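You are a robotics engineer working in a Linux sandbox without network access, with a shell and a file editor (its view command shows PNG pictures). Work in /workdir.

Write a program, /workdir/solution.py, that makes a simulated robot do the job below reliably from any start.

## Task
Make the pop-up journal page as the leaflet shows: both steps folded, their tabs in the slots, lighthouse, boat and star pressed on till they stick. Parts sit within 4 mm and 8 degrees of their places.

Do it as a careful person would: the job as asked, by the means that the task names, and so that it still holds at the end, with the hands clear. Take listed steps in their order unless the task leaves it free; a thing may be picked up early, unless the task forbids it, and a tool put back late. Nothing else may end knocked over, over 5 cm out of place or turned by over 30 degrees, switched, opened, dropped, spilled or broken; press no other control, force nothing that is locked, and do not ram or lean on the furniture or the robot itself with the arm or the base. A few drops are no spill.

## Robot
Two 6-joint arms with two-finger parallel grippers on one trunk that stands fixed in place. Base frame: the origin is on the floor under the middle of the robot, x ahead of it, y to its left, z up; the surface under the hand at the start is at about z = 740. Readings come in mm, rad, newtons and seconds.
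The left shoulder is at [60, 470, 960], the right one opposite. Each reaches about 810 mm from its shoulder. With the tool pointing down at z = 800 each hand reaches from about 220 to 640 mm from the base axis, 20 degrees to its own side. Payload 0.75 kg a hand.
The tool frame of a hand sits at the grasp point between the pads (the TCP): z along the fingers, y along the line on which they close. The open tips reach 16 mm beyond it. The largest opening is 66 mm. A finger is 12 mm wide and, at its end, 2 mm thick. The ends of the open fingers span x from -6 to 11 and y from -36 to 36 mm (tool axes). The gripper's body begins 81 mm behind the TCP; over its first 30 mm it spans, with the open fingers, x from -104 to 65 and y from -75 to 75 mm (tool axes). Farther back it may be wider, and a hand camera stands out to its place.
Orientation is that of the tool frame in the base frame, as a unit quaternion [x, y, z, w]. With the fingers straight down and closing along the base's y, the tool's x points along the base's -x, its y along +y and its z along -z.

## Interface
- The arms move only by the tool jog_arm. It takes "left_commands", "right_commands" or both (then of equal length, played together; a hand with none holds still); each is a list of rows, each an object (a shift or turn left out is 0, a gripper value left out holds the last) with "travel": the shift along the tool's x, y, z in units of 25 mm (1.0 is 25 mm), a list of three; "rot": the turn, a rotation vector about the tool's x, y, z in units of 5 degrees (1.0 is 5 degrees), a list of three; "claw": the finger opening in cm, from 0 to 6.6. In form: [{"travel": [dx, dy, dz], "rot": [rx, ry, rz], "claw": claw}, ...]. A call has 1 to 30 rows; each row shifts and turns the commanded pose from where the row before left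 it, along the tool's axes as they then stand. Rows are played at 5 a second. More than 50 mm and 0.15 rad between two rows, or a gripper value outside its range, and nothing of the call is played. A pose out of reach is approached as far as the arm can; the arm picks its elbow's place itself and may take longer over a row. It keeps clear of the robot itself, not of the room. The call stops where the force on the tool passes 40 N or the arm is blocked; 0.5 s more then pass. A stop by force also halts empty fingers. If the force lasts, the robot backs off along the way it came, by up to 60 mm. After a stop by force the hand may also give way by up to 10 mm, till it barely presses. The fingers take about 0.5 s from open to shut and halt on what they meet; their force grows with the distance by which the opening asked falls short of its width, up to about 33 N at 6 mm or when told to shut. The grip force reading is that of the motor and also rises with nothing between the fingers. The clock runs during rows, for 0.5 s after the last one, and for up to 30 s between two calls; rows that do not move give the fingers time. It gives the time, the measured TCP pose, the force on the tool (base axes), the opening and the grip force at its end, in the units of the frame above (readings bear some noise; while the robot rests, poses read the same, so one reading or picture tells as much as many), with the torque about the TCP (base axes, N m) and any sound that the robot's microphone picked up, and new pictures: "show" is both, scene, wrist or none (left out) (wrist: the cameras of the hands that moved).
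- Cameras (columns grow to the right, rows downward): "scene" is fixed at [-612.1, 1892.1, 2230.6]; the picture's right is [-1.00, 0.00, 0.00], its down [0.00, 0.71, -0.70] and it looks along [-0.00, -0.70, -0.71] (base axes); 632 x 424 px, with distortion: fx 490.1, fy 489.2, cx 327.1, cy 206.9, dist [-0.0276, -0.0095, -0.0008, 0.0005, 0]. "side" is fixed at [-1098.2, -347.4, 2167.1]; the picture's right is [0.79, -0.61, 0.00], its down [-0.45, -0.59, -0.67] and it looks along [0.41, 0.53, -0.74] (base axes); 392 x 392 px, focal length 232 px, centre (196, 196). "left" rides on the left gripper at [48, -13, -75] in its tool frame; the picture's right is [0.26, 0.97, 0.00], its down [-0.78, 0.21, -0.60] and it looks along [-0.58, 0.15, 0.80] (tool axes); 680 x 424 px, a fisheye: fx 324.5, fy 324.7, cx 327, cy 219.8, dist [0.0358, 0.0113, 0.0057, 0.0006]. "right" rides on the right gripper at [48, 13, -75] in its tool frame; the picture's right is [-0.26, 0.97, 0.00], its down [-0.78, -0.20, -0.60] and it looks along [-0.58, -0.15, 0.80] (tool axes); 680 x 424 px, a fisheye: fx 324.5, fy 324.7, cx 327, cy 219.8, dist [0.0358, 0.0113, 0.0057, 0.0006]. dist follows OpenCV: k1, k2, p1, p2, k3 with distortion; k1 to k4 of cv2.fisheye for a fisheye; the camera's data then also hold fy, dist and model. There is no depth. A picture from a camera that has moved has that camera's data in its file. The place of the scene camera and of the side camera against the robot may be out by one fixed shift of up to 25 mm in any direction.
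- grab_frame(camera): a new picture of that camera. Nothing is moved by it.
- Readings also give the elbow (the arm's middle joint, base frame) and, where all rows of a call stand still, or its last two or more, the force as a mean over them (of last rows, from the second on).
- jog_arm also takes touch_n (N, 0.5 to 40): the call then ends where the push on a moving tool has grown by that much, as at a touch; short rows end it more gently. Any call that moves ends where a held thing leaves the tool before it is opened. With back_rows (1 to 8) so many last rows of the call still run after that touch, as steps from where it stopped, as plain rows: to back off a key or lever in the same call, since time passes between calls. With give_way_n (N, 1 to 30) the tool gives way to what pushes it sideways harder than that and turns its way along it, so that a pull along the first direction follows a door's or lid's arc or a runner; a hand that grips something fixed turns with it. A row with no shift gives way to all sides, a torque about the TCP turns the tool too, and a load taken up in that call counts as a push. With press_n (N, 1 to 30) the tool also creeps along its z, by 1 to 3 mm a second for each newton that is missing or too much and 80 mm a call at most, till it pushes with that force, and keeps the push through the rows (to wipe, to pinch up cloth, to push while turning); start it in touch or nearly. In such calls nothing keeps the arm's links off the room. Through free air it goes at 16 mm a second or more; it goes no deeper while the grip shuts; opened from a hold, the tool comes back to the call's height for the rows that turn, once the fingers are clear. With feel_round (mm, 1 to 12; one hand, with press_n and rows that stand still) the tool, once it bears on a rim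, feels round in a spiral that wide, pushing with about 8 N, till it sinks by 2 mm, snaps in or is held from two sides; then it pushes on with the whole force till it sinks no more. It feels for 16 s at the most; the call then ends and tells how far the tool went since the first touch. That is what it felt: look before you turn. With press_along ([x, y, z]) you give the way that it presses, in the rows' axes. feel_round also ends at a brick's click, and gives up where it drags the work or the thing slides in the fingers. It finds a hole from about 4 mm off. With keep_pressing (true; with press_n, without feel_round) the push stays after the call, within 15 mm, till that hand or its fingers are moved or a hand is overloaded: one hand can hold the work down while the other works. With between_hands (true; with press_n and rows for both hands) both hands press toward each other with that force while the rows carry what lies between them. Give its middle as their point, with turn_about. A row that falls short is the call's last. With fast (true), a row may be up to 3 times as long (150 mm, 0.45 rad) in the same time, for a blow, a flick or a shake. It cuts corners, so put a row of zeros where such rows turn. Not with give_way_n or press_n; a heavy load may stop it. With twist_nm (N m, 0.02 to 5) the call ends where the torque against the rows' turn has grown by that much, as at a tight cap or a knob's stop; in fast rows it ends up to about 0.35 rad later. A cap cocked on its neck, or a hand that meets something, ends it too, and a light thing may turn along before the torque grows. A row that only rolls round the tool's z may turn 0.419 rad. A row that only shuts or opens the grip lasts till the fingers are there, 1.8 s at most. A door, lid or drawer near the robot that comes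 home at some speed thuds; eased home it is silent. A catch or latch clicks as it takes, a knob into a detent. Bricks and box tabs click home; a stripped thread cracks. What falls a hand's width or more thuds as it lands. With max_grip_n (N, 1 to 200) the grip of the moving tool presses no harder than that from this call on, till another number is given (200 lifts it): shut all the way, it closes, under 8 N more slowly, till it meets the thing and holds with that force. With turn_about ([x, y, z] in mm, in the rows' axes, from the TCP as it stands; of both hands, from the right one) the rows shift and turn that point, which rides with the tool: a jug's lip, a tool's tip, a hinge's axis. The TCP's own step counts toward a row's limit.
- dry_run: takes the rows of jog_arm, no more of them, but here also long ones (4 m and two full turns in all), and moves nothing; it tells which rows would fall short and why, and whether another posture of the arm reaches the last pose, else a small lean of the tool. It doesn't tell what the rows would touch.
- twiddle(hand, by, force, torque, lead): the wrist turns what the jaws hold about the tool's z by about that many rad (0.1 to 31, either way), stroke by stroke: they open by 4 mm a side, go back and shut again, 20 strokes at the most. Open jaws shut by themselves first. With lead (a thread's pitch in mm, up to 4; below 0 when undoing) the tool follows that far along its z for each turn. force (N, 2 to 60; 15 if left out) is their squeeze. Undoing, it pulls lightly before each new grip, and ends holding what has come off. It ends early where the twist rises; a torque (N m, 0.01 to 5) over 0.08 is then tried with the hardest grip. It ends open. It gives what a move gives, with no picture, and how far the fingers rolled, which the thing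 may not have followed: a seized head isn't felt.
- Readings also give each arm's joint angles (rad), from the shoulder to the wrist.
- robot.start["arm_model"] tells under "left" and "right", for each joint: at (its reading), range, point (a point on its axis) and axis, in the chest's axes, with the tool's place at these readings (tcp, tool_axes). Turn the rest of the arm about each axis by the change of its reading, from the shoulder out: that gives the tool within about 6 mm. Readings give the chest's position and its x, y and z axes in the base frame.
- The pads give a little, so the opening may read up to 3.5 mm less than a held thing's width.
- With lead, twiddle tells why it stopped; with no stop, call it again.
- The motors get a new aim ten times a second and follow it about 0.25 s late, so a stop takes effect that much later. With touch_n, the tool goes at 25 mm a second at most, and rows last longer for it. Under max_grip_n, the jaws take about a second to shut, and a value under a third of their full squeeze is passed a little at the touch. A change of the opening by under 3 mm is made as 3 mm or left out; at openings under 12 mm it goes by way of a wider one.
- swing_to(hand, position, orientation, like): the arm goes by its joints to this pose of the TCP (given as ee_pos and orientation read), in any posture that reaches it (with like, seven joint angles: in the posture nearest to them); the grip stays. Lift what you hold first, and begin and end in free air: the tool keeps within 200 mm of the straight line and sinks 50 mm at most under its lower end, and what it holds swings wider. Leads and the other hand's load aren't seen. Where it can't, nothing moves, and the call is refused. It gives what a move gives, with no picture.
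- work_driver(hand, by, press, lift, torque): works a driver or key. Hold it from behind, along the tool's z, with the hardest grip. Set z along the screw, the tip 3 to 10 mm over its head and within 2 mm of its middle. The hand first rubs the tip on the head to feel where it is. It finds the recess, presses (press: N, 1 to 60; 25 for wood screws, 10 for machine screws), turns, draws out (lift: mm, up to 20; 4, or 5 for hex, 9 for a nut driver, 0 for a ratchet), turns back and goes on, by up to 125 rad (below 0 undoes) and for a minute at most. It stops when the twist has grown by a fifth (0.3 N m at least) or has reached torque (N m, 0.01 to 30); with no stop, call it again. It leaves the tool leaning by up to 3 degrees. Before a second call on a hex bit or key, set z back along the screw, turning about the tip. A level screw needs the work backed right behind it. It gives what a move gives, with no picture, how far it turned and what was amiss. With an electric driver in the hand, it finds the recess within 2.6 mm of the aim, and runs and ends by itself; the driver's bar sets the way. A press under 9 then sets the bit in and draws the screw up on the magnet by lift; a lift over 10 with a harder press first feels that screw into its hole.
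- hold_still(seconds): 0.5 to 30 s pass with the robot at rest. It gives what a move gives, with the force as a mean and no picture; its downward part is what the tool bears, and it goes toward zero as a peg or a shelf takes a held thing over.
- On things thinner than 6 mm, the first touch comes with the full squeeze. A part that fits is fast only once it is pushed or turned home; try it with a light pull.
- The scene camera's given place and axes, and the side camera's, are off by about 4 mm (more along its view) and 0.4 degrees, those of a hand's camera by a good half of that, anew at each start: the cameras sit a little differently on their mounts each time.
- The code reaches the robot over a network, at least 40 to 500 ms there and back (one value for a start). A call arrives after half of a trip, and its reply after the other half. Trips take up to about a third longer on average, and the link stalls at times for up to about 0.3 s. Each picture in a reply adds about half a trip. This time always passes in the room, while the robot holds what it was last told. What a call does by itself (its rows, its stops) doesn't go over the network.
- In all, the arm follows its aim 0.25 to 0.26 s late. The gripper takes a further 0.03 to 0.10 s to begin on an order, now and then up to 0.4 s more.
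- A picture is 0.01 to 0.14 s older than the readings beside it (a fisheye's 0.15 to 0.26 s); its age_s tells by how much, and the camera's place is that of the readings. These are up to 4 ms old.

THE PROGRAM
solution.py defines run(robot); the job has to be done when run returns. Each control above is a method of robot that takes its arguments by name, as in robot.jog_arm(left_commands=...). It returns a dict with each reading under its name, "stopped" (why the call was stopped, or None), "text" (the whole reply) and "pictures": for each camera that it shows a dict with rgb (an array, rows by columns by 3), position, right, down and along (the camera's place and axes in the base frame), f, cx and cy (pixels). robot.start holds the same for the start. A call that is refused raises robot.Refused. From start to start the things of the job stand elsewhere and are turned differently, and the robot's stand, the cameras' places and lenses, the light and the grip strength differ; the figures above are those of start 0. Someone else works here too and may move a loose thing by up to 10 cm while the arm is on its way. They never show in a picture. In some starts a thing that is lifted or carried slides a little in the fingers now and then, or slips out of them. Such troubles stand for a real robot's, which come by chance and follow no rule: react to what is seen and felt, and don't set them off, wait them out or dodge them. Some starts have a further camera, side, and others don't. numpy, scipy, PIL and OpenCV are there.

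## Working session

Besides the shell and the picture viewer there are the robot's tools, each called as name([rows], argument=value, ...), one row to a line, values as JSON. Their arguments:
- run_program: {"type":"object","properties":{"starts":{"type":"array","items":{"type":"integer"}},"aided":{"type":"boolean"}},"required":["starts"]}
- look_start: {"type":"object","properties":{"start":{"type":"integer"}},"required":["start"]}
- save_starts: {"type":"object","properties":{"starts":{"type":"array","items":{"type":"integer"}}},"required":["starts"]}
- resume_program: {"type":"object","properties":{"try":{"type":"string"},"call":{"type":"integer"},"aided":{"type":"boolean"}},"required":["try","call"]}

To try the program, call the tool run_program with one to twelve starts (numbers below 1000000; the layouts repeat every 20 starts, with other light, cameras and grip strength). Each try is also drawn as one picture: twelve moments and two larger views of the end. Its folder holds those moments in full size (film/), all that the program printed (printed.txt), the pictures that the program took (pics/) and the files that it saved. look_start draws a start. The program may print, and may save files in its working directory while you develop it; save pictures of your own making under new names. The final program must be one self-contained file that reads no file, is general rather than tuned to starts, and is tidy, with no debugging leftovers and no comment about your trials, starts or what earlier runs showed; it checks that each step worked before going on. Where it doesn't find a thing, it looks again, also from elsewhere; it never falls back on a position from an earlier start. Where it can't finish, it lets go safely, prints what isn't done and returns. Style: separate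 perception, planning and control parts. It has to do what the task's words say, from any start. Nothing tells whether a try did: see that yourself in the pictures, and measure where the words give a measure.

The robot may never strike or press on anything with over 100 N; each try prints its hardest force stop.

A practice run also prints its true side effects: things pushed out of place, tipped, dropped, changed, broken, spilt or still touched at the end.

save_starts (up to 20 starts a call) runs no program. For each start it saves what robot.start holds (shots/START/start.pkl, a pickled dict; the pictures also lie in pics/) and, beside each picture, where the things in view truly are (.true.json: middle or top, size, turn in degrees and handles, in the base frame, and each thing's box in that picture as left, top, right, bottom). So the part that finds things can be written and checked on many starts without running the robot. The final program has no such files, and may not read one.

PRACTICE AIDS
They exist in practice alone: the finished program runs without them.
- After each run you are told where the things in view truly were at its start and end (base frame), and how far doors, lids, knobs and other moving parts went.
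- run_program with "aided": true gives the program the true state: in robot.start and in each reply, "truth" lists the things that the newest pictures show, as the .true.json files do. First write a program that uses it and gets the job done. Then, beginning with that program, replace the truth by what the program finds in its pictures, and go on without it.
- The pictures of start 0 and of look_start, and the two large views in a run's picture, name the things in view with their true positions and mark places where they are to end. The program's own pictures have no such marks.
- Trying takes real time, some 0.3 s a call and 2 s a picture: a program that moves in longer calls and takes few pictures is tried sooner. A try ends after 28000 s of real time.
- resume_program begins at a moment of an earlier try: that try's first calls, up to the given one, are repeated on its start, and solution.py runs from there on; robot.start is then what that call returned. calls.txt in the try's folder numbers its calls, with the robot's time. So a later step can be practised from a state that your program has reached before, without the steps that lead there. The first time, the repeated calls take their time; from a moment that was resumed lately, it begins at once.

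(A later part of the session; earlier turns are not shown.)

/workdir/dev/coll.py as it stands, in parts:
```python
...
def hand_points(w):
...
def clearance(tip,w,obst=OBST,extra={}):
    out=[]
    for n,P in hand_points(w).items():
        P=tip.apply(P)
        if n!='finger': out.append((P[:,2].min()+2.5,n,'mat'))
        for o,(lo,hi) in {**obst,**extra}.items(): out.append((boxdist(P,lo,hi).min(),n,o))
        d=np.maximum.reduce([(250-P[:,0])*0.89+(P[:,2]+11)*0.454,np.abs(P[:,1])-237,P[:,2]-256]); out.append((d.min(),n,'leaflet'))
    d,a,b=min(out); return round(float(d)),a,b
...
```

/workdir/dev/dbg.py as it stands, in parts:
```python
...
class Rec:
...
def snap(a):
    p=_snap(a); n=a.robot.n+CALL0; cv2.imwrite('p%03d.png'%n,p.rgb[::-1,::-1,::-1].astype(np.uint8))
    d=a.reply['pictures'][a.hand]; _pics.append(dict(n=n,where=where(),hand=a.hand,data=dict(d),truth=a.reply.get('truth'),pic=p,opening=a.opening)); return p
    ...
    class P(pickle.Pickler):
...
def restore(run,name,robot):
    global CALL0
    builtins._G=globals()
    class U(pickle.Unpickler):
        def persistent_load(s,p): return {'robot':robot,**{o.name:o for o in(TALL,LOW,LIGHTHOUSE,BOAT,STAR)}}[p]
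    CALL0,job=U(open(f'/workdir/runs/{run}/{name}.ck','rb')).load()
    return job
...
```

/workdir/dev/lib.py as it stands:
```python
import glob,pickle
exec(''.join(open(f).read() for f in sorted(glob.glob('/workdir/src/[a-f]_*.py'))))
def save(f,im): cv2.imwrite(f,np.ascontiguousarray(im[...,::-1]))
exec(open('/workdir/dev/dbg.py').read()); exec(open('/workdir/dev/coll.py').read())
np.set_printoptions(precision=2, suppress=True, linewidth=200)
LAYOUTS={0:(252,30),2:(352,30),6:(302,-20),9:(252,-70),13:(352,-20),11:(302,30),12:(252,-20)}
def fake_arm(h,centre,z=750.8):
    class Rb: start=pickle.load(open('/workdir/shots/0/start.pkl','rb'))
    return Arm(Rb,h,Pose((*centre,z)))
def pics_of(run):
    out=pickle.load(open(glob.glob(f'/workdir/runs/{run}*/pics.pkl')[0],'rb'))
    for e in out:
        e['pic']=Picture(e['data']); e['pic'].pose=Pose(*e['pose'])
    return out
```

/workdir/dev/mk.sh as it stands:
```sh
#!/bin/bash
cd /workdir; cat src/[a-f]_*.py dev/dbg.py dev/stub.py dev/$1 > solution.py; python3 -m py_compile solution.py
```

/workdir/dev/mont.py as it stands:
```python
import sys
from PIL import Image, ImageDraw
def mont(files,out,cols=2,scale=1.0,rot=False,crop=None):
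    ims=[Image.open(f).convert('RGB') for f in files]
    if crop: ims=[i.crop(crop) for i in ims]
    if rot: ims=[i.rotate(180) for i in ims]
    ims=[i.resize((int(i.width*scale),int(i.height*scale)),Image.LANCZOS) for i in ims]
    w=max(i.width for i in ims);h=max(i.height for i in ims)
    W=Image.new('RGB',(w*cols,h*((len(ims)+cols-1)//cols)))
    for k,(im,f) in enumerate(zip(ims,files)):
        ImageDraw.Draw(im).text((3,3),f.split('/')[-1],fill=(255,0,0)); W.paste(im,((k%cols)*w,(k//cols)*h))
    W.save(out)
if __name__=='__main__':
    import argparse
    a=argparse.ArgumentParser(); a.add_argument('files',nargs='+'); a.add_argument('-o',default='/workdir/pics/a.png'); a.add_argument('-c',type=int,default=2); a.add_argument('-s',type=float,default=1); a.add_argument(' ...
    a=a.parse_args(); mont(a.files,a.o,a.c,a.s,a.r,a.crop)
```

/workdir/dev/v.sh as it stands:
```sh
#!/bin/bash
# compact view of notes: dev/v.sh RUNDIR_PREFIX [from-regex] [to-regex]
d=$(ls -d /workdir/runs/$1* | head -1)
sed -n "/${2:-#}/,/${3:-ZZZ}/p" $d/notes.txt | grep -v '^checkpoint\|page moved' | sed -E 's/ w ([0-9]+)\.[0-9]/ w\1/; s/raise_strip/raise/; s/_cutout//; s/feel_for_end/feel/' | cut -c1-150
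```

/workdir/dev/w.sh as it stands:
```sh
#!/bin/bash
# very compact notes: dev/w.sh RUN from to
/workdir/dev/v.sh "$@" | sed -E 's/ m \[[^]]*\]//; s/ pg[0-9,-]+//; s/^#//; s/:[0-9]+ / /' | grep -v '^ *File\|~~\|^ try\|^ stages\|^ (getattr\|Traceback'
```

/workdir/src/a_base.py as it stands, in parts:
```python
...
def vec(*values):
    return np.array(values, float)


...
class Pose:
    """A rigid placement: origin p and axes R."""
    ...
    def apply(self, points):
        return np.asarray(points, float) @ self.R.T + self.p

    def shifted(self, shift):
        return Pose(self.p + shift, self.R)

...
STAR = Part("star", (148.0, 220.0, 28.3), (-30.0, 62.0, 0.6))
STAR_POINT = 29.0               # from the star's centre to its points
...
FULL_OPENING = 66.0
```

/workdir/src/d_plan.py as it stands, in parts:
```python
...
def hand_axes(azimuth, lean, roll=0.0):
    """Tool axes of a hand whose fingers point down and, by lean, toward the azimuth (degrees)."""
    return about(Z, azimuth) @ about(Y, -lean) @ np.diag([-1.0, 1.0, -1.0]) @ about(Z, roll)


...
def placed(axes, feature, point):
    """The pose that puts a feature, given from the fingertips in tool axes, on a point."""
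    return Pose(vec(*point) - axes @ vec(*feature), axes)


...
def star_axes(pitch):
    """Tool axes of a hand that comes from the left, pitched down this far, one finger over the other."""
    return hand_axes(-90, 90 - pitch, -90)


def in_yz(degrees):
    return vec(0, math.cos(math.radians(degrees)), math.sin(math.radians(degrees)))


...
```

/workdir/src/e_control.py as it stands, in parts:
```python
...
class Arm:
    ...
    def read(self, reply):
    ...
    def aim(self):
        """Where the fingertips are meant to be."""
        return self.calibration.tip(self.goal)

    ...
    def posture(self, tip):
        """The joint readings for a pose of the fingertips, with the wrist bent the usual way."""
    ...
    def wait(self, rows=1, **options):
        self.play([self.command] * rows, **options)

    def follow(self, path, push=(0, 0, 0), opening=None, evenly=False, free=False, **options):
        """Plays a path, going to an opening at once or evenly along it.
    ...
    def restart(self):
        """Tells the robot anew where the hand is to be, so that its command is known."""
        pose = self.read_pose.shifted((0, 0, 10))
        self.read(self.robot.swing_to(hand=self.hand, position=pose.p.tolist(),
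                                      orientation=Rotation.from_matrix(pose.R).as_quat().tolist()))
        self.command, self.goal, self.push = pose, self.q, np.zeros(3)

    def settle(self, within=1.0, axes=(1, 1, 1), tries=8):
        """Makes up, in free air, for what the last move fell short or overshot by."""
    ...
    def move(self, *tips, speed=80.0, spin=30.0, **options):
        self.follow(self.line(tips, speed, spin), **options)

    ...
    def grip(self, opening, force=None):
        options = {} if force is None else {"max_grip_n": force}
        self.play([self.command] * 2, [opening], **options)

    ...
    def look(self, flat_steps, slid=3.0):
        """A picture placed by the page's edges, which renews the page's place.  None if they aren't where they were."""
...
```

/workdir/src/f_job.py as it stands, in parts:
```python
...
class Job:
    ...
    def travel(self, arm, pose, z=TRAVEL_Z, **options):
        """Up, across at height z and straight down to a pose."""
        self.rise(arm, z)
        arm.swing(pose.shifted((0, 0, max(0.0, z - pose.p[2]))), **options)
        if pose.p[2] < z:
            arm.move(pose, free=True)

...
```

View /workdir/runs/044_start0/film.png

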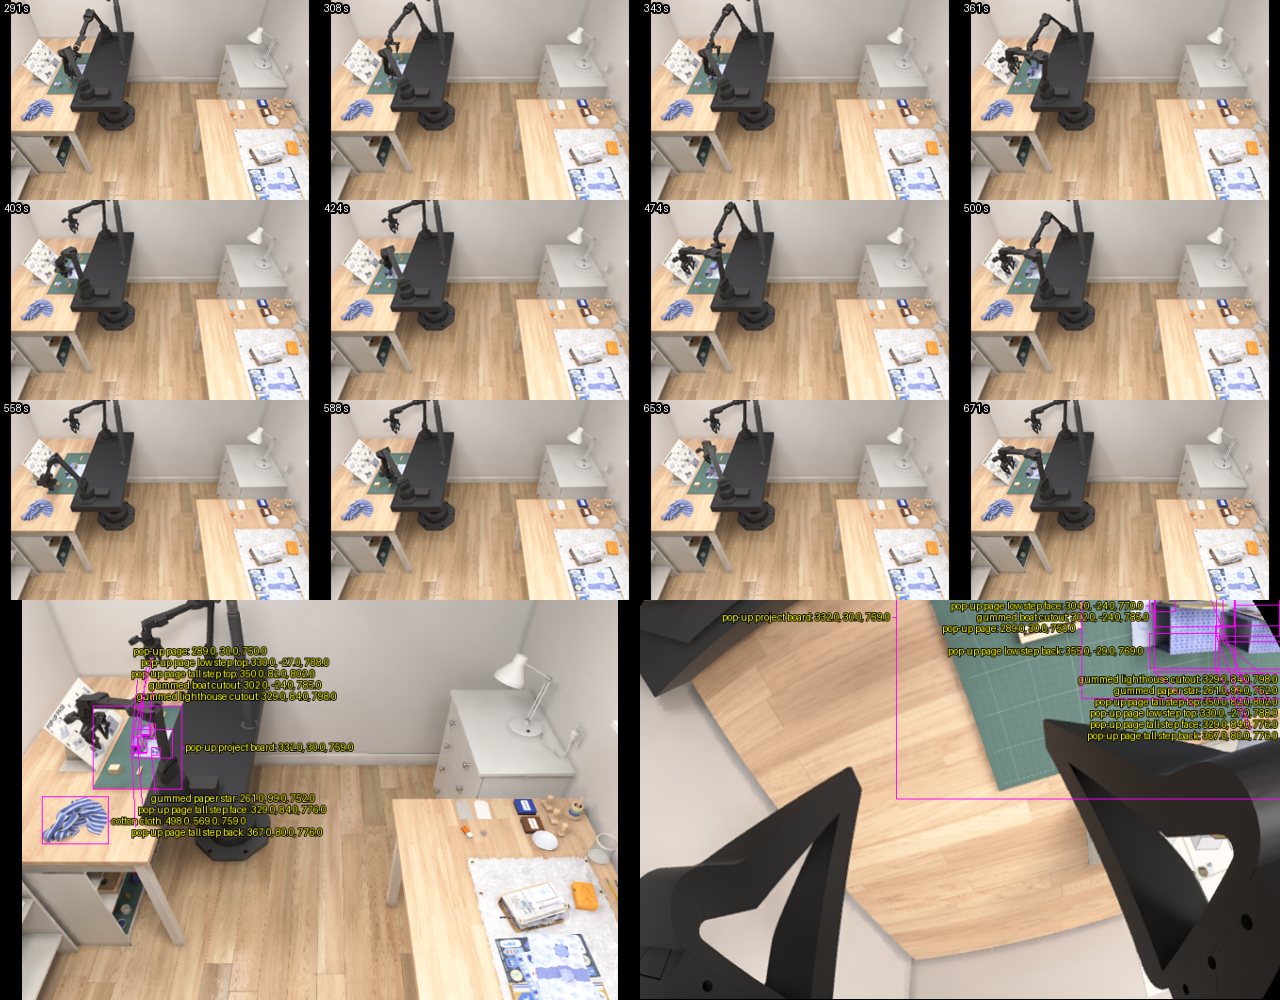

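```bash
cd /workdir && python3 dev/mont.py runs/044_start0/p{156,178,199,211,216,238,250,255,278,300,301,302,345,350}.png -c 3 -s 0.8; cat runs/044_start0/printed.txt | head -60; cat shots/0/pics/*left*.true.json | head -c 5000
```

```text
{"time_s": 0.0, "things": [{"name": "gummed lighthouse cutout", "centre": [302.0, 250.0, 796.0], "size": [42.0, 94.0, 2.0], "yaw": -90.0, "tilt": 88, "foot_top_z": [749.0, 843.0], "box": [252, -66, 315, -36]}, {"name": "gummed boat cutout", "centre": [300.0, -190.0, 783.0], "size": [68.0, 68.0, 2.0], "yaw": -90.0, "tilt": 90, "foot_top_z": [749.0, 817.0]}, {"name": "gummed paper star", "centre": [400.0, 250.0, 779.0], "size": [58.0, 58.0, 1.0], "yaw": -90.0, "tilt": 0, "foot_top_z": [778.0, 780.0], "box": [231, 26, 293, 87]}, {"name": "pop-up page low step back", "centre": [341.0, -22.0, 750.0], "moves": "turns", "axis": [0.0, -1.0, 0.0], "pivot": [322.0, -22.0, 750.0], "now": 0.1, "shut_open": [90.0, 0.0], "box": [4, -73, 93, 13]}, {"name": "pop-up page", "centre": [252.0, 30.0, 750.0], "size": [230.0, 140.0, 2.0], "yaw": -90.0, "tilt": 0, "foot_top_z": [749.0, 751.0], "box": [-43, -169, 221, 35]}, {"name": "pop-up page low step top", "centre": [386.0, -22.0, 750.0], "moves": "turns", "axis": [0.0, -1.0, 0.0], "pivot": [360.0, -22.0, 750.0], "now": 0.0, "shut_open": [90.0, 0.0], "box": [4, -37, 91, 56]}, {"name": "pop-up project board", "centre": [330.0, 30.0, 759.0], "size": [660.0, 320.0, 39.0], "yaw": -90.0, "tilt": 0, "foot_top_z": [740.0, 779.0], "box": [-69, -170, 496, 183]}, {"name": "pop-up page tall step back", "centre": [348.0, 88.0, 750.0], "moves": "turns", "axis": [0.0, -1.0, 0.0], "pivot": [322.0, 88.0, 750.0], "now": 0.1, "shut_open": [90.0, 0.0], "box": [84, -63, 172, 25]}, {"name": "pop-up page low step face", "centre":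 [431.0, -22.0, 750.0], "handles": [[441.0, -22.0, 750.0]], "moves": "turns", "axis": [0.0, -1.0, 0.0], "pivot": [412.0, -22.0, 750.0], "now": 0.0, "shut_open": [90.0, 0.0], "box": [14, 13, 82, 81]}, {"name": "pop-up page tall step top", "centre": [393.0, 88.0, 750.0], "moves": "turns", "axis": [0.0, -1.0, 0.0], "pivot": [374.0, 88.0, 750.0], "now": 0.0, "shut_open": [90.0, 0.0], "box": [87, -12, 162, 57]}, {"name": "pop-up page tall step face", "centre": [438.0, 88.0, 750.0], "handles": [[455.0, 88.0, 750.0]], "moves": "turns", "axis": [0.0, -1.0, 0.0], "pivot": [412.0, 88.0, 750.0], "now": 0.0, "shut_open": [90.0, 0.0], "box": [87, 25, 157, 98]}, {"name": "cotton cloth", "centre": [498.0, 569.0, 759.0], "corners": [[364.0, 637.0, 741.0], [428.0, 453.0, 745.0], [550.0, 446.0, 741.0], [570.0, 681.0, 755.0]], "top_z": 806.0, "own_corners": [[570.0, 681.0, 755.0], [473.0, 645.0, 741.0], [364.0, 637.0, 741.0], [544.0, 463.0, 741.0]], "lies_open": 0.31, "box": [390, 93, 572, 237]}, {"name": "pop-up leaflet", "centre": [613.0, 28.0, 873.0], "size": [420.0, 193.0, 265.0], "yaw": -90.0, "tilt": 0, "foot_top_z": [740.0, 1005.0], "box": [-48, 50, 249, 437]}]}
```

View /workdir/pics/a.png

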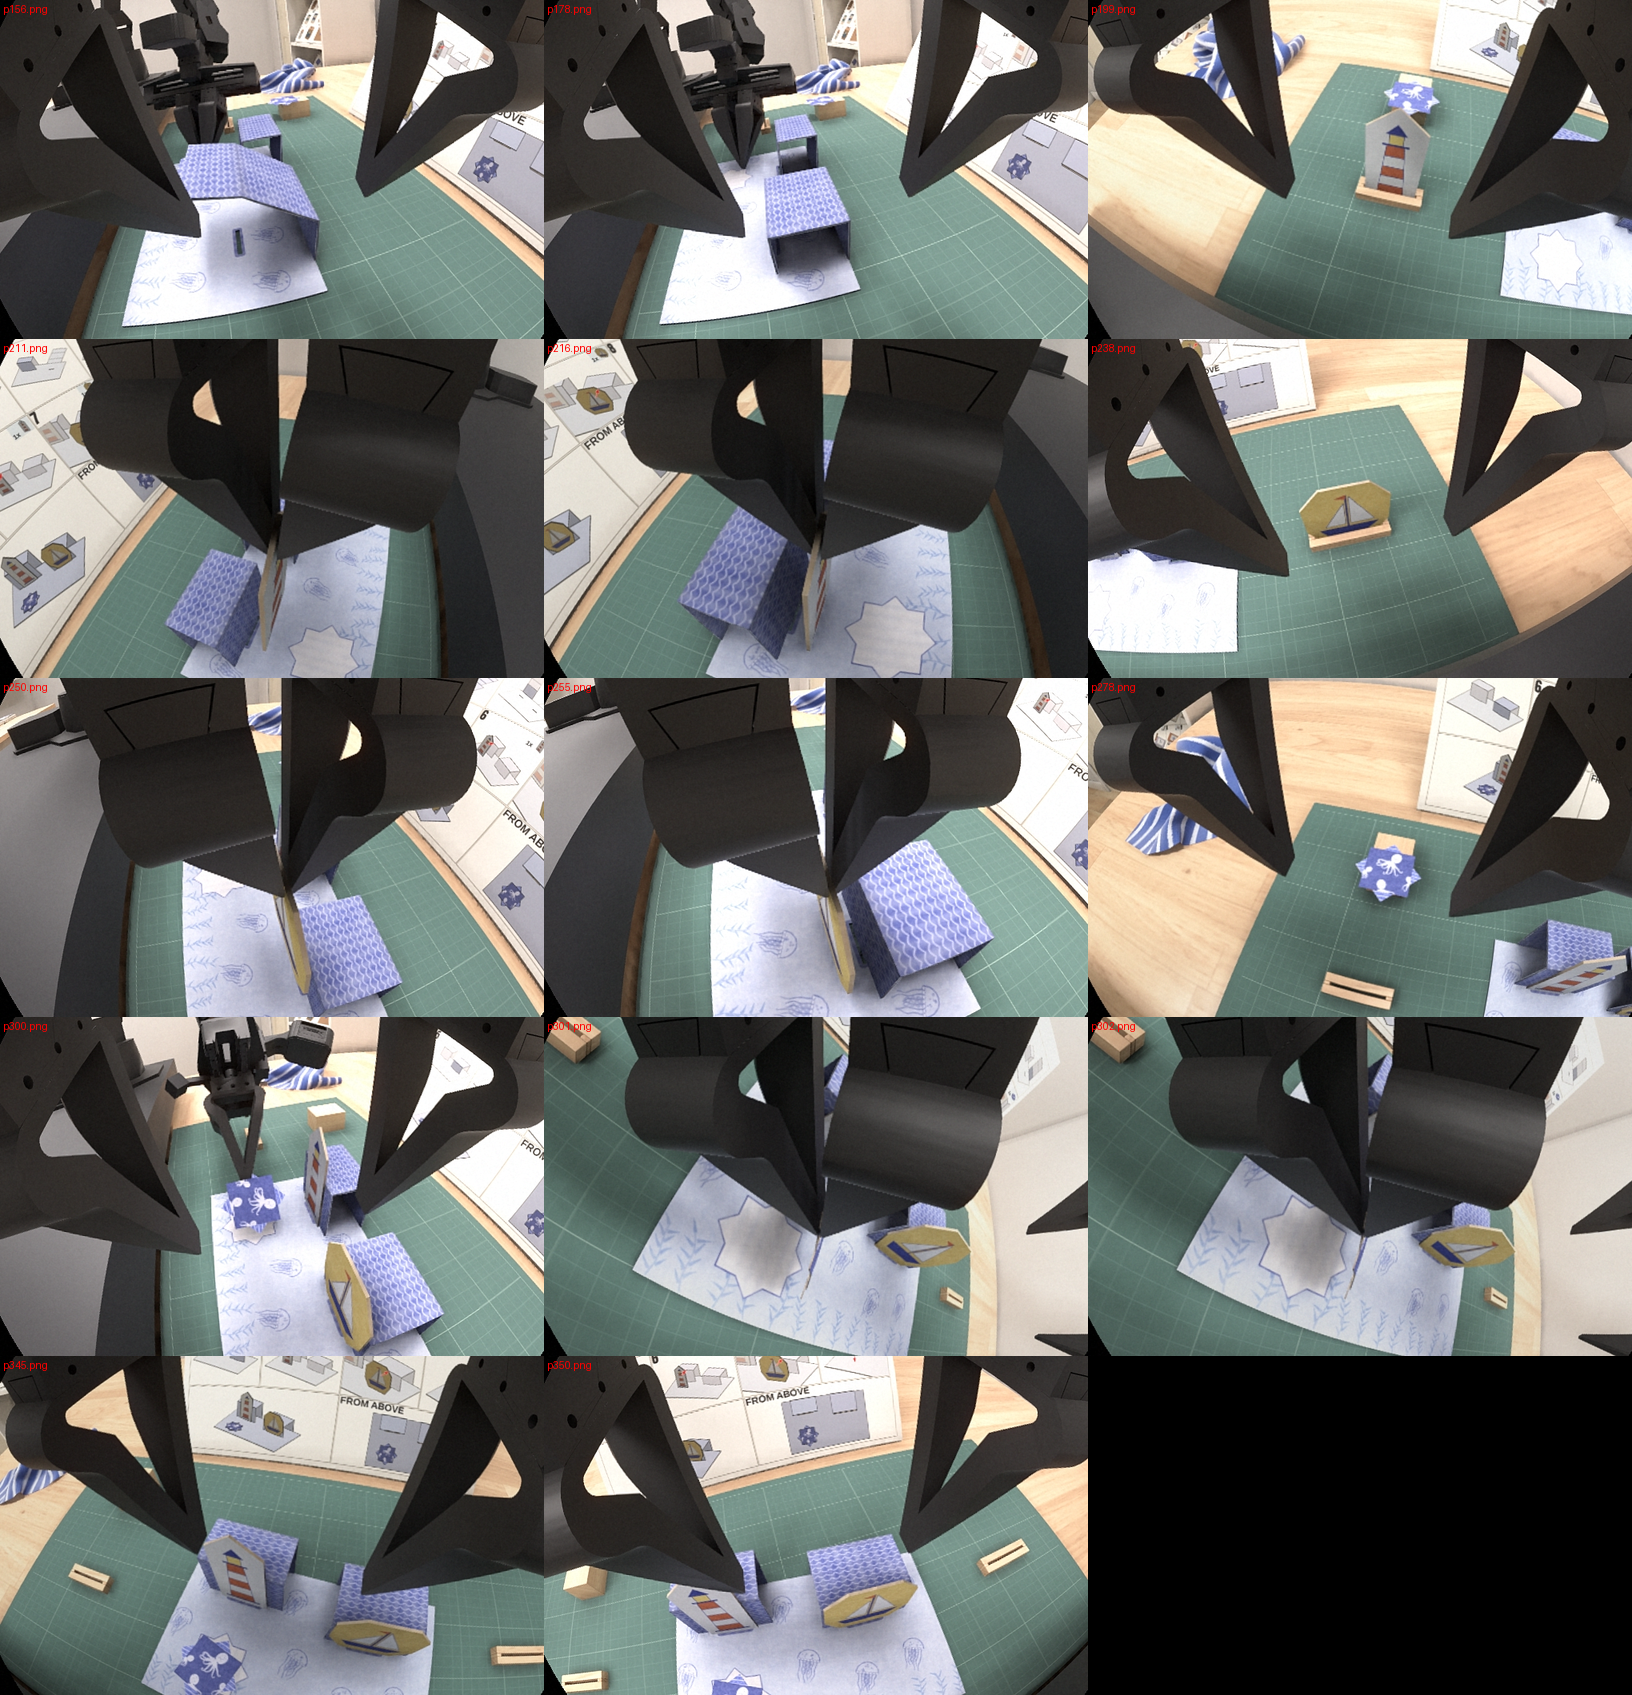

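```bash
cd /workdir && cat > /tmp/t.py <<'E'
exec(open('/workdir/dev/lib.py').read())
from scipy.spatial import cKDTree
OB={'lh':((26,35,0),(38,81,94)),'tall':((32,24,0),(76,92,53)),'boat':((13,-88,0),(22,-16,68)),'low':((18,-88,0),(74,-16,39))}
foot=vec(*STAR.place)-STAR_POINT*Y
HP=np.vstack(list(hand_points(0).values()))
res=[]
arms={c:fake_arm('right',c) for c in((286,30),(352,30),(286,-70),(352,-20))}
for pitch in (43,):
  L=Pose(foot+49.4*in_yz(12),star_axes(pitch)); tree=cKDTree(L.apply(HP))
  print(clearance(L,0,OB), L.apply(HP)[:,0].min())
  for az in range(70,150,10):
    for lean in range(10,55,5):
      for roll in range(-135,136,15):
        p=Pose((-30,47,2),hand_axes(az,lean,roll)); P=p.apply(HP)
        c=clearance(p,0,OB); a=tree.query(P[P[:,2]>40])[0].min()
        if c[0]>=10 and a>=22:
            body=(P[:,0]+286-np.interp(P[:,2],[0,92,117,152,300],[178,178,164,155,120])).min()
            if body>-5: res.append((min(c[0],a-8,body+15),az,lean,roll,c,round(a),round(body),p))
res.sort(key=lambda r:-r[0])
for r in res[:40]: print(r[:-1],[int(a.posture(r[-1]) is not None) for a in arms.values()])
E
python3 /tmp/t.py; grep -l dry_run dev/*.py
```

```text
(21, 'rail', 'mat') -91.0
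(np.float64(13.072074701780224), 70, 30, 75, (19, 'rail', 'boat'), 29, -2) [1, 1, 0, 1]
(13, 80, 30, 90, (13, 'rail', 'boat'), 29, 5) [1, 1, 1, 1]
(np.float64(10.944207160825158), 70, 35, 75, (19, 'bracket', 'boat'), 38, -4) [1, 1, 0, 1]
dev/e21.py
dev/e4.py
dev/g2.py
```

```bash
cd /workdir && for r in 045 046 047 048; do echo == $r; sed -n '/^def body/,$p' runs/${r}_start0/solution.py | tail -n +4 | cut -c1-190 | tail -22; dev/w.sh $r | cut -c1-110 | tail -22; done; dev/w.sh 044 '#29[3-9]' '#330' | cut -c1-120
```

```text
== 045
    arm=job.arms[1]
    def at(x,y,z): return Pose((x,y,z),hand_axes(0,0))
    arm.move(at(-35,104,20),opening=0,free=True)
    arm.move(at(-35,104,5),free=True); arm.settle()
    arm.move(at(-35,104,0),speed=10,push=(0,0,-1.5))
    for y in (98,95,92,89,86,83):
        arm.move(at(-35,y,0),speed=10,push=(0,-1,-1.5))
    arm.move(at(-35,90,20))
315 l [-36 103 22] w22 [-35.1 65.7 1.2] yaw -16.0 tilt 0
316 l [-36 105 5] w0 [-35.1 65.7 1.2] yaw -16.0 tilt 0
317 l [-35 105 6] w0 [-35.1 65.7 1.2] yaw -16.0 tilt 0
318 l [-35 104 6] w0 [-35.1 65.7 1.2] yaw -16.0 tilt 0
319 l [-35 103 0] w0 [-35.1 65.7 1.2] yaw -16.0 tilt 0
320 l [-35 96 0] w0 [-33.9 66.3 1.2] yaw -17.0 tilt 0
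321 l [-36 92 0] w0 [-33.9 66.3 1.2] yaw -17.0 tilt 0
322 l [-35 91 0] w0 [-33.9 66.3 1.2] yaw -17.0 tilt 0
323 l [-36 86 1] w0 [-34.9 66.2 1.2] yaw -16.0 tilt 0
324 l [-36 85 0] w0 [-33.9 66.3 1.2] yaw -16.0 tilt 0
325 l [-37 81 0] w0 [-34.9 66.2 1.2] yaw -16.0 tilt 0
326 l [-34 90 20] w0 [-34.9 66.2 1.2] yaw -16.0 tilt 0
== 046
    arm=job.arms[1]; o=job.arms[-1]
    pose=placed(hand_axes(106,40),(TIP_HALF,0,0),(-25,-70,0))
    job.travel(o,pose.shifted((0,0,8)),opening=0); o.settle(2); o.move(pose,speed=15); o.follow([o.goal]*3,push=(0,0,-18))
    def at(x,y,z): return Pose((x,y,z),hand_axes(0,0))
    arm.move(at(-35,104,20),opening=0,free=True)
    arm.move(at(-35,104,5),free=True); arm.settle()
    arm.move(at(-35,104,0),speed=10,push=(0,0,-1.5))
    for y in (98,95,92,89,86,83):
        arm.move(at(-35,y,0),speed=10,push=(0,-1,-1.5))
    arm.move(at(-35,90,20))
315 r [-25 -66 165] w0 [-35.1 65.7 1.2] yaw -16.0 tilt 0
316 r [-23 -68 8] w0 [-35.1 65.7 1.2] yaw -16.0 tilt 0
317 r [-29 -66 10] w0 [-35.1 65.7 1.2] yaw -16.0 tilt 0
318 r [-26 -66 11] w0 [-35.1 65.7 1.2] yaw -16.0 tilt 0
319 r [-26 -66 4] w0 [-35.1 65.7 1.2] yaw -16.0 tilt 0
320 r [-25 -65 3] w0 [-35.1 65.7 1.2] yaw -16.0 tilt 0
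321 l [-37 102 21] w22 [-35.1 65.7 1.2] yaw -16.0 tilt 0
322 l [-36 103 5] w0 [-35.1 65.7 1.2] yaw -16.0 tilt 0
323 l [-34 103 6] w0 [-35.1 65.7 1.2] yaw -16.0 tilt 0
324 l [-36 104 5] w0 [-35.2 66.7 1.2] yaw -16.0 tilt 0
325 l [-37 106 0] w0 [-35.2 66.7 1.2] yaw -16.0 tilt 0
326 l [-36 97 1] w0 [-34.2 66.8 1.2] yaw -16.0 tilt 0
327 l [-36 93 1] w0 [-35.2 66.7 1.2] yaw -16.0 tilt 0
328 l [-36 93 0] w0 [-35.2 66.7 1.2] yaw -16.0 tilt 0
329 l [-36 92 0] w0 [-35.2 66.7 1.2] yaw -16.0 tilt 0
330 l [-35 92 0] w0 [-35.1 65.7 1.2] yaw -16.0 tilt 0
331 l [-36 92 0] w0 [-35.1 65.7 1.2] yaw -16.0 tilt 0
332 l [-35 91 20] w0 [-35.1 65.7 1.2] yaw -16.0 tilt 0
== 047
    self=job
    arm, foot = self.arms[1], vec(*STAR.place) - STAR_POINT * Y
    def carried(degrees, opening=0.0):
        return placed(star_axes(43), (0, opening / 2, -8.6), foot + 2 * STAR_POINT * in_yz(degrees))
    hover = carried(48).shifted((0, 0, 12))
    arm.move(hover.shifted((20, 150, 55)), hover.shifted((0, 0, 25)), hover, free=True)
    arm.settle()
    o=arm.partner
    self.travel(o, Pose((-15, -50, 115), from_side(-1, 15)), opening=FULL_OPENING)
    o.look(self.flat); arm.look(self.flat)
    arm.move(hover); arm.settle()
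    arm.move(carried(45), carried(40), speed=15); o.snap()
    arm.move(carried(38, 12), speed=30, opening=12); o.snap()
    for d in (33,28,23,18,13,9):
        arm.move(carried(d,12),speed=15); o.snap()
304 body r [-18 -49 114] w66 [-19.9 54 34.2] yaw 1.0 tilt 51
305 body l [-28 65 50] w0 [-19.9 54 35.2] yaw 1.0 tilt 51
306 body l [-28 65 50] w0 [-19.9 54 35.2] yaw 1.0 tilt 51
307 body l [-29 63 51] w0 [-19.7 51 36.2] yaw 1.0 tilt 50
308 body l [-30 65 50] w0 [-21.8 52.9 35.2] yaw 0.0 tilt 50
309 body l [-30 72 29] w0 [-22 55.9 18.2] yaw 0.0 tilt 37
310 body r [-15 -49 113] w66 [-22 55.9 18.2] yaw 0.0 tilt 37
311 body r [-15 -49 112] w66 [-22 55.9 18.2] yaw 0.0 tilt 36
312 body l [-28 68 32] w11 [-20 56 17.2] yaw 1.0 tilt 36
313 body r [-16 -49 112] w66 [-20 56 17.2] yaw 0.0 tilt 37
314 body l [-29 71 29] w11 [-21.1 58 16.2] yaw 0.0 tilt 32
315 body r [-16 -50 112] w66 [-21.1 58 16.2] yaw 0.0 tilt 32
316 body l [-30 74 24] w11 [-22.2 59.9 13.2] yaw 0.0 tilt 26
317 body r [-16 -50 111] w66 [-22.2 59.9 13.2] yaw 0.0 tilt 25
318 body l [-30 78 20] w11 [-21.3 63 12.2] yaw -1.0 tilt 21
319 body r [-16 -50 111] w66 [-21.3 63 11.2] yaw -1.0 tilt 21
320 body l [-31 79 15] w11 [-21.4 64 9.2] yaw -1.0 tilt 6
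321 body r [-16 -50 111] w66 [-21.4 64 9.2] yaw -1.0 tilt 6
322 body l [-31 80 10] w11 [-22.3 62.9 5.2] yaw -1.0 tilt 0
323 body r [-16 -50 111] w66 [-21.3 63 5.2] yaw -1.0 tilt 0
324 body l [-29 79 6] w11 [-21.4 64 4.2] yaw -1.0 tilt 0
325 body r [-16 -50 110] w66 [-21.4 64 4.2] yaw -1.0 tilt 0
== 048
    arm.read(robot.start); arm.restart()
    def pinched(pitch,tilt,w,depth=8.6):
        return placed(star_axes(pitch), (0, -w / 2, 0), foot + (2 * STAR_POINT-depth) * in_yz(tilt)+0.6*in_yz(tilt+90))
    hover = pinched(43,50,1).shifted((0, 0, 12))
    arm.move(hover.shifted((20, 150, 55)), hover.shifted((0, 0, 25)), hover, free=True)
    arm.settle()
    o=arm.partner
    self.travel(o, Pose((-15, -50, 115), from_side(-1, 15)), opening=FULL_OPENING)
    o.look(self.flat,10); arm.look(self.flat,10)
    arm.move(hover); arm.settle()
    arm.move(pinched(43,48,1),speed=15)
    arm.grip(0,3)
    for t in (40,30,20,12,6):
        arm.move(pinched(43,t,max(1,8.6*math.sin(math.radians(43-t))+1)),speed=15,push=(0,0,-0.5))
    o.snap()
    for p,t,w in ((55,4,7.5),(68,2.5,8.3),(80,1,8.6),(90,0,8.6)):
        arm.move(pinched(p,t,w),speed=15,spin=15,push=(0,0,-2))
    o.snap()
    arm.follow([arm.goal] * 3, push=(0, 0, -12)); arm.wait(5)
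    arm.move(arm.aim.shifted((0,6,0)),speed=30,opening=20.6,push=(0,0,-12))
    arm.move(arm.aim.shifted((0,0,20)),speed=20)
    o.snap()
301 body r [-20 -48 115] w66 [-22.9 53.9 35.2] yaw 0.0 tilt 51
302 body l [-31 65 51] w0 [-22.9 54.9 35.2] yaw 0.0 tilt 51
303 body l [-30 65 51] w0 [-21.9 53.9 36.2] yaw 1.0 tilt 51
304 body l [-31 66 39] w0 [-22.9 54.9 24.2] yaw 1.0 tilt 50
305 body l [-31 66 39] w0 [-22.9 54.9 24.2] yaw 1.0 tilt 50
306 body l [-31 72 33] w0 [-22.1 58.9 20.2] yaw 0.0 tilt 43
307 body l [-31 77 26] w0 [-23.2 60.9 16.2] yaw 0.0 tilt 33
308 body l [-32 81 18] w0 [-23.3 62.9 12.2] yaw 0.0 tilt 23
309 body l [-32 83 10] w0 [-23.4 63.9 8.2] yaw 0.0 tilt 1
310 body l [-31 83 7] w0 [-24.4 63.8 5.2] yaw 0.0 tilt 6
311 body r [-17 -50 112] w66 [-24.4 63.8 5.2] yaw 0.0 tilt 6
312 body r [-17 -50 112] w66 [-23.4 63.9 5.2] yaw 0.0 tilt 6
313 body l [-30 82 9] w0 [-23.3 61.9 7.2] yaw 0.0 tilt 6
314 body l [-29 80 9] w0 [-23.2 60.9 7.2] yaw 0.0 tilt 6
315 body l [-29 78 9] w0 [-23.1 58.9 8.2] yaw 0.0 tilt 6
316 body l [-29 78 8] w0 [-23 56.9 8.2] yaw 0.0 tilt 6
317 body r [-17 -50 111] w66 [-23.1 57.9 8.2] yaw 0.0 tilt 6
318 body l [-30 79 6] w0 [-24.1 57.8 8.2] yaw 0.0 tilt 6
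319 body l [-31 80 3] w0 [-23.1 57.9 8.2] yaw 0.0 tilt 6
320 body l [-33 94 1] w20 [-24.4 63.8 5.2] yaw 0.0 tilt 0
321 body l [-29 91 25] w20 [-23.5 66.9 1.2] yaw 0.0 tilt 1
322 body r [-17 -50 111] w66 [-23.5 66.9 1.2] yaw 0.0 tilt 1
293 lay_star l [-28 61 48] w0 [-21.5 49.6 32.2] yaw 1.0 tilt 51
294 lay_star l [-28 65 47] w0 [-21.8 53.6 31.2] yaw 1.0 tilt 51
295 lay_star l [-30 67 48] w0 [-22.9 55.5 32.2] yaw 1.0 tilt 51
296 lay_star l [-30 64 51] w0 [-22.7 52.5 35.2] yaw 1.0 tilt 51
297 lay_star l [-31 65 50] w0 [-23.8 53.5 35.2] yaw 1.0 tilt 50
298 lay_star r [-19 -50 166] w66 [-23.9 54.5 34.2] yaw 1.0 tilt 51
299 lay_star r [-18 -49 115] w66 [-24.9 54.4 34.2] yaw 1.0 tilt 51
300 lay_star r [-18 -49 115] w66 [-24.9 54.4 34.2] yaw 1.0 tilt 51
301 lay_star l [-31 66 49] w0 [-24.9 54.4 33.2] yaw 1.0 tilt 51
302 lay_star l [-26 67 49] w0 [-24.9 54.4 33.2] yaw 1.0 tilt 51
expected None true [-24.9 54.4 33.2]
star [-24.9 54.4 33.2] [51 0.4 0.9] foot off [5.5 3.2 10.1]
303 lay_star r [-13 -50 163] w66 [-24.9 54.4 33.2] yaw 1.0 tilt 51
304 lay_star r [35 -331 252] w66 [-24.9 55.4 33.2] yaw 1.0 tilt 51
305 lay_star l [-32 73 32] w0 [-30.1 57 19.2] yaw 1.0 tilt 40
306 lay_star l [-32 70 36] w11 [-30.1 57 19.2] yaw 0.0 tilt 40
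307 lay_star l [-30 82 10] w11 [-32.5 63.9 8.2] yaw -11.0 tilt 21
308 lay_star l [-30 79 8] w19 [-34.7 65.7 5.2] yaw -16.0 tilt 10
309 lay_star l [-30 75 7] w27 [-34.7 65.7 6.2] yaw -16.0 tilt 12
310 lay_star l [-31 74 6] w31 [-34.6 64.7 7.2] yaw -16.0 tilt 14
311 lay_star l [-30 74 3] w31 [-34.6 64.7 7.2] yaw -16.0 tilt 14
312 lay_star l [-31 75 2] w31 [-34.6 64.7 5.2] yaw -16.0 tilt 0
313 lay_star l [-33 81 2] w43 [-35.1 65.7 1.2] yaw -16.0 tilt 0
314 lay_star l [-29 81 33] w43 [-35.1 65.7 1.2] yaw -16.0 tilt 0
315 press_star l [-31 61 11] w11 [-35.1 65.7 1.2] yaw -16.0 tilt 0
316 press_star l [-32 62 2] w0 [-35.1 65.7 1.2] yaw -16.0 tilt 0
317 press_star l [-32 63 1] w0 [-35.1 65.7 1.2] yaw -16.0 tilt 0
318 press_star l [-32 63 1] w0 [-35.1 65.7 1.2] yaw -16.0 tilt 0
319 press_star l [-32 62 10] w0 [-35.2 66.7 1.2] yaw -16.0 tilt 0
320 press_star l [-30 76 10] w0 [-35.2 66.7 1.2] yaw -16.0 tilt 0
321 press_star l [-31 77 1] w0 [-35.2 66.7 1.2] yaw -16.0 tilt 0
322 press_star l [-31 77 1] w0 [-35.2 66.7 1.2] yaw -16.0 tilt 0
323 press_star l [-31 77 1] w0 [-35.2 66.7 1.2] yaw -16.0 tilt 0
324 press_star l [-30 75 8] w0 [-35.2 66.7 1.2] yaw -16.0 tilt 0
325 press_star l [-42 60 11] w0 [-35.2 66.7 1.2] yaw -16.0 tilt 0
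326 press_star l [-43 63 1] w0 [-35.2 66.7 1.2] yaw -16.0 tilt 0
327 press_star l [-43 63 1] w0 [-35.2 66.7 1.2] yaw -16.0 tilt 0
328 press_star l [-43 63 1] w0 [-35.2 66.7 1.2] yaw -16.0 tilt 0
329 press_star l [-42 62 9] w0 [-35.1 65.7 1.2] yaw -16.0 tilt 0
330 press_star l [-29 49 9] w0 [-35.1 65.7 1.2] yaw -16.0 tilt 0
```

```bash
cd /workdir && cat > /tmp/t.py <<'E'
exec(open('/workdir/dev/lib.py').read())
from scipy.spatial import cKDTree
OB={'lh':((27,35,0),(38,81,94)),'tall':((32,24,0),(76,92,53)),'boat':((14,-88,0),(22,-16,68)),'low':((18,-88,0),(74,-16,39))}
HP=np.vstack(list(hand_points(0).values()))
res=[]
arms={c:fake_arm('right',c) for c in((286,30),(352,30),(286,-70),(352,-20))}
L=Pose((-30,81,10.5),star_axes(43)); tree=cKDTree(L.apply(HP))
for az in range(65,100,5):
    for lean in range(24,42,3):
      for roll in range(65,116,5):
        p=Pose((-30,47,2),hand_axes(az,lean,roll)); P=p.apply(HP)
        c=clearance(p,0,OB); a=tree.query(P[P[:,2]>40])[0].min()
        if c[0]>=10 and a>=22:
            body=(P[:,0]+286-np.interp(P[:,2],[0,92,117,152,300],[178,178,164,155,120])).min()
            if body>-5: res.append((round(min(c[0],a-10,body+15)),az,lean,roll,c,round(a),round(body),p))
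res.sort(key=lambda r:-r[0])
for r in res[:14]: print(r[:-1],[int(a.posture(r[-1]) is not None) for a in arms.values()], np.round(arms[286,-70].posture(r[-1]),2) if arms[286,-70].posture(r[-1]) is not None else '')
print(arms[286,30].kinematics.limits)
E
python3 /tmp/t.py; cat dev/g2.py | head -30
```

```text
(16, 75, 30, 80, (16, 'rail', 'boat'), 30, 2) [1, 1, 1, 1] [1.11 0.56 1.97 0.77 0.15 0.45]
(16, 75, 33, 80, (17, 'rail', 'boat'), 35, 1) [1, 1, 0, 1] 
(15, 75, 27, 80, (16, 'rail', 'boat'), 25, 3) [1, 1, 1, 1] [1.11 0.56 1.92 0.44 0.21 0.78]
(15, 75, 30, 85, (18, 'rail', 'boat'), 28, 0) [1, 1, 1, 1] [1.11 0.56 1.97 0.78 0.15 0.53]
(14, 70, 27, 70, (14, 'rail', 'boat'), 24, 1) [1, 1, 1, 1] [1.13 0.56 1.93 0.22 0.19 0.92]
(14, 70, 27, 75, (19, 'rail', 'boat'), 24, -1) [1, 1, 1, 1] [1.13 0.56 1.93 0.22 0.19 1.01]
(14, 70, 30, 70, (15, 'rail', 'boat'), 29, -1) [1, 1, 0, 1] 
(14, 75, 30, 90, (16, 'bracket', 'boat'), 27, -1) [1, 1, 1, 1] [1.11 0.56 1.97 0.78 0.15 0.61]
(14, 75, 33, 85, (15, 'bracket', 'boat'), 33, -1) [1, 1, 0, 1] 
(14, 75, 36, 80, (14, 'bracket', 'boat'), 41, 0) [1, 1, 1, 1] [ 1.1   0.56  2.04  2.09  0.14 -0.87]
(14, 80, 27, 90, (15, 'rail', 'boat'), 24, 5) [1, 1, 1, 1] [1.09 0.57 1.92 0.6  0.25 0.71]
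(14, 80, 30, 90, (14, 'rail', 'boat'), 29, 5) [1, 1, 1, 1] [1.08 0.56 1.96 0.91 0.2  0.39]
(13, 70, 30, 75, (20, 'rail', 'boat'), 29, -2) [1, 1, 0, 1] 
(13, 75, 27, 85, (18, 'rail', 'boat'), 23, 2) [1, 1, 1, 1] [1.11 0.56 1.93 0.44 0.21 0.87]
[[-3.05  3.05]
 [-1.82  1.22]
 [ 0.03  3.11]
 [-3.05  3.05]
 [-1.83  2.2 ]
 [-3.05  3.05]]
def body(robot):
    arms={1:Arm(robot,'left',Pose((0,0,TABLE_Z))),-1:Arm(robot,'right',Pose((0,0,TABLE_Z)))}; arms[1].partner,arms[-1].partner=arms[-1],arms[1]
    for a in arms.values(): a.restart()
    def kit(a,x,y,z=0): a.calibration=Calibration(a.kinematics,Pose((x,y,TABLE_Z+z)),a.calibration.seat)
    def probe(a,poses):
        keep=a.command
        try: path=a.line(poses,80,30)
        except Trouble as e: return 'IK'+str(e)[-16:]
        q5=min(q[4] for q in path)
        rows=[a._row(a._command(q,0,0),None) for q in path[::-1][::math.ceil(len(path)/30)][::-1]]; a.command=keep
        r=robot.dry_run(**{a.hand+'_commands':rows}); m=re.findall(r'row (\d+): ([^;]*); short by ([\d.]+)',r['text'])
        return ('%d/%d %s %s'%(int(m[0][0]),len(rows),m[0][1][-9:],max(float(x[2]) for x in m)) if m else 'ok')+' q5=%.2f'%q5
    def seqs(side):
        st=TALL if side>0 else LOW; ot=LOW if side>0 else TALL
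        yield 'hold',[hold_pose(ot)]
        yield 'raise',[flick_pose(st,st.flat_end,0)]+raising_poses(st,[(25,19,11),(43,27,14),(70,24,12),(90,22,10)])
        yield 'face',creasing_poses(st,(50,12,7),(15,8,120))
        for t in ((10,120,10),(3,118,8),(3,112,5)): yield 'top%s'%(t,),creasing_poses(st,(15,8,120),t)
        yield 'over',push_over_poses(st)
        yield 'astride',[astride(st,71,0.3*st.height,66),astride(st,71,8,st.depth+4)]
        yield 'card',[Pose((st.slot_x-4,st.y,st.height+20),from_side(side,10)),Pose((st.slot_x-8,st.y,st.height+5),from_side(side,10)),Pose((st.slot_x+18,st.y,st.height/2),from_side(side,10))]
        if side>0:
            for az in(-105,-115):
                yield 'star%d'%az,[Pose((-30,88,z),hand_axes(az,90-p,-90)) for p,z in((43,40),(43,8),(65,4),(90,0))]
            yield 'press',[Pose((-45,62,0),hand_axes(0,-15))]
    for side,a in arms.items():
        o=arms[-side]; kit(o,300,0); o.swing(park_pose(-side).shifted((0,-80*side,0)))
        res={}
        for x,y in((240,30),(240,-20),(240,-70),(360,30),(360,-20)):
            kit(a,x,y,-6); a.swing(Pose((90,70*side,180),from_side(side,20)))
```

```bash
cd /workdir && cat > dev/g4.py <<'E'
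def body(robot):
    job=restore('044_start0','take_star',robot)
    WATCH[0]=STAR
    self=job
    arm,o = self.arms[1],self.arms[-1]
    arm.read(robot.start); arm.restart()
    def low(y,z,x=-6): return Pose(vec(*STAR.place)+(x,y,z),star_axes(41))
    arm.move(low(150,105,14),low(5,75),low(5,48), free=True)
    arm.settle()
    self.travel(o, Pose((-30, -10, 80), hand_axes(90,10)), opening=FULL_OPENING)
    o.look(self.flat,10); arm.look(self.flat,10)
    arm.move(low(5,45)); arm.settle(); o.snap()
    arm.move(low(10,33),low(17,20),low(19.5,11),speed=15); arm.settle(); o.snap()
    for p in (Pose((-35,-10,75),hand_axes(0,0)),Pose((-40,-5,60),hand_axes(30,0)),Pose((-30,10,65),hand_axes(80,20,90))):
        o.move(p,free=True); o.look(self.flat,1)
    pin=placed(hand_axes(80,27,90),(0,0,0),(-30,46,2.2))
    o.move(pin.shifted((0,0,30)),opening=0,free=True); o.move(pin.shifted((0,0,9)),free=True); o.settle(1.5)
    o.move(pin,speed=15); o.follow([o.goal]*3,push=(0,0,-15)); o.wait(10); o.snap()
    arm.grip(10); arm.move(arm.aim.shifted((0,20,0)),speed=15); arm.move(arm.aim.shifted((0,20,30)),speed=30)
    o.follow([o.goal]*3); o.move(pin.shifted((0,0,15)),speed=15); o.move(pin.shifted((0,-30,65)),opening=66); o.snap()
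E
dev/mk.sh g4.py
```

```text
(no output)
```

resume_program(try="044_start0", call=292, aided=true)

```text
start 0: the program ran to its end; ended at 622 s after 38 calls; force stops 0; side effects: none; picture: runs/049_start0/film.png
truly, at the start (base frame, mm): gummed lighthouse cutout middle [302.0, 250.0, 796.0], turned -90.0 degrees; gummed boat cutout middle [300.0, -190.0, 783.0], turned -90.0 degrees; gummed paper star middle [400.0, 250.0, 779.0], turned -90.0 degrees; pop-up page low step back middle [341.0, -22.0, 750.0], turned to 0.1 degrees (shut 90.0, open 0.0); pop-up page middle [252.0, 30.0, 750.0], turned -90.0 degrees; pop-up page low step top middle [386.0, -22.0, 750.0], turned to 0.0 degrees (shut 90.0, open 0.0); pop-up project board middle [330.0, 30.0, 759.0], turned -90.0 degrees; pop-up page tall step back middle [348.0, 88.0, 750.0], turned to 0.1 degrees (shut 90.0, open 0.0); pop-up page low step face middle [431.0, -22.0, 750.0], turned to 0.0 degrees (shut 90.0, open 0.0); pop-up page tall step top middle [393.0, 88.0, 750.0], turned to 0.0 degrees (shut 90.0, open 0.0); pop-up page tall step face middle [438.0, 88.0, 750.0], turned to 0.0 degrees (shut 90.0, open 0.0); cotton cloth middle [498.0, 569.0, 759.0], its own corners [[570.0, 681.0, 755.0], [473.0, 645.0, 741.0], [364.0, 637.0, 741.0], [544.0, 463.0, 741.0]], 31% lying open; pop-up leaflet middle [613.0, 28.0, 873.0], turned -90.0 degrees
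truly, at the end (base frame, mm): gummed lighthouse cutout middle [335.0, 82.0, 798.0], turned -94.0 degrees; gummed boat cutout middle [312.0, -26.0, 785.0], turned -94.0 degrees; gummed paper star middle [269.0, 95.0, 752.0], turned -94.0 degrees; pop-up page middle [297.0, 26.0, 750.0], turned -94.0 degrees; pop-up page tall step face middle [335.0, 82.0, 776.0], turned to 85.7 degrees (shut 90.0, open 0.0); pop-up page low step face middle [313.0, -27.0, 770.0], turned to 88.1 degrees (shut 90.0, open 0.0); pop-up page tall step top middle [356.0, 80.0, 802.0], turned to 95.2 degrees (shut 90.0, open 0.0); pop-up page low step top middle [340.0, -29.0, 788.0], turned to 93.3 degrees (shut 90.0, open 0.0); pop-up project board middle [331.0, 31.0, 759.0], turned -90.0 degrees; pop-up page tall step back middle [373.0, 79.0, 776.0], turned to 84.5 degrees (shut 90.0, open 0.0); pop-up page low step back middle [365.0, -30.0, 769.0], turned to 85.8 degrees (shut 90.0, open 0.0); pop-up leaflet middle [613.0, 28.0, 873.0], turned -90.0 degrees
truly, parts that move: pop-up page low step back turns from 90 (shut) to 0 (open) degrees: 0.1 at the start, 0.1 to 85.9 on the way, 85.8 at the end; pop-up page low step top turns from 90 (shut) to 0 (open) degrees: 0 at the start, 0 to 93.4 on the way, 93.3 at the end; pop-up page tall step back turns from 90 (shut) to 0 (open) degrees: 0.1 at the start, 0.1 to 84.5 on the way, 84.5 at the end; pop-up page low step face turns from 90 (shut) to 0 (open) degrees: 0 at the start, 0 to 88.2 on the way, 88.1 at the end; pop-up page tall step top turns from 90 (shut) to 0 (open) degrees: 0 at the start, 0 to 95.2 on the way, 95.2 at the end; pop-up page tall step face turns from 90 (shut) to 0 (open) degrees: 0 at the start, 0 to 85.8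 on the way, 85.7 at the end
```

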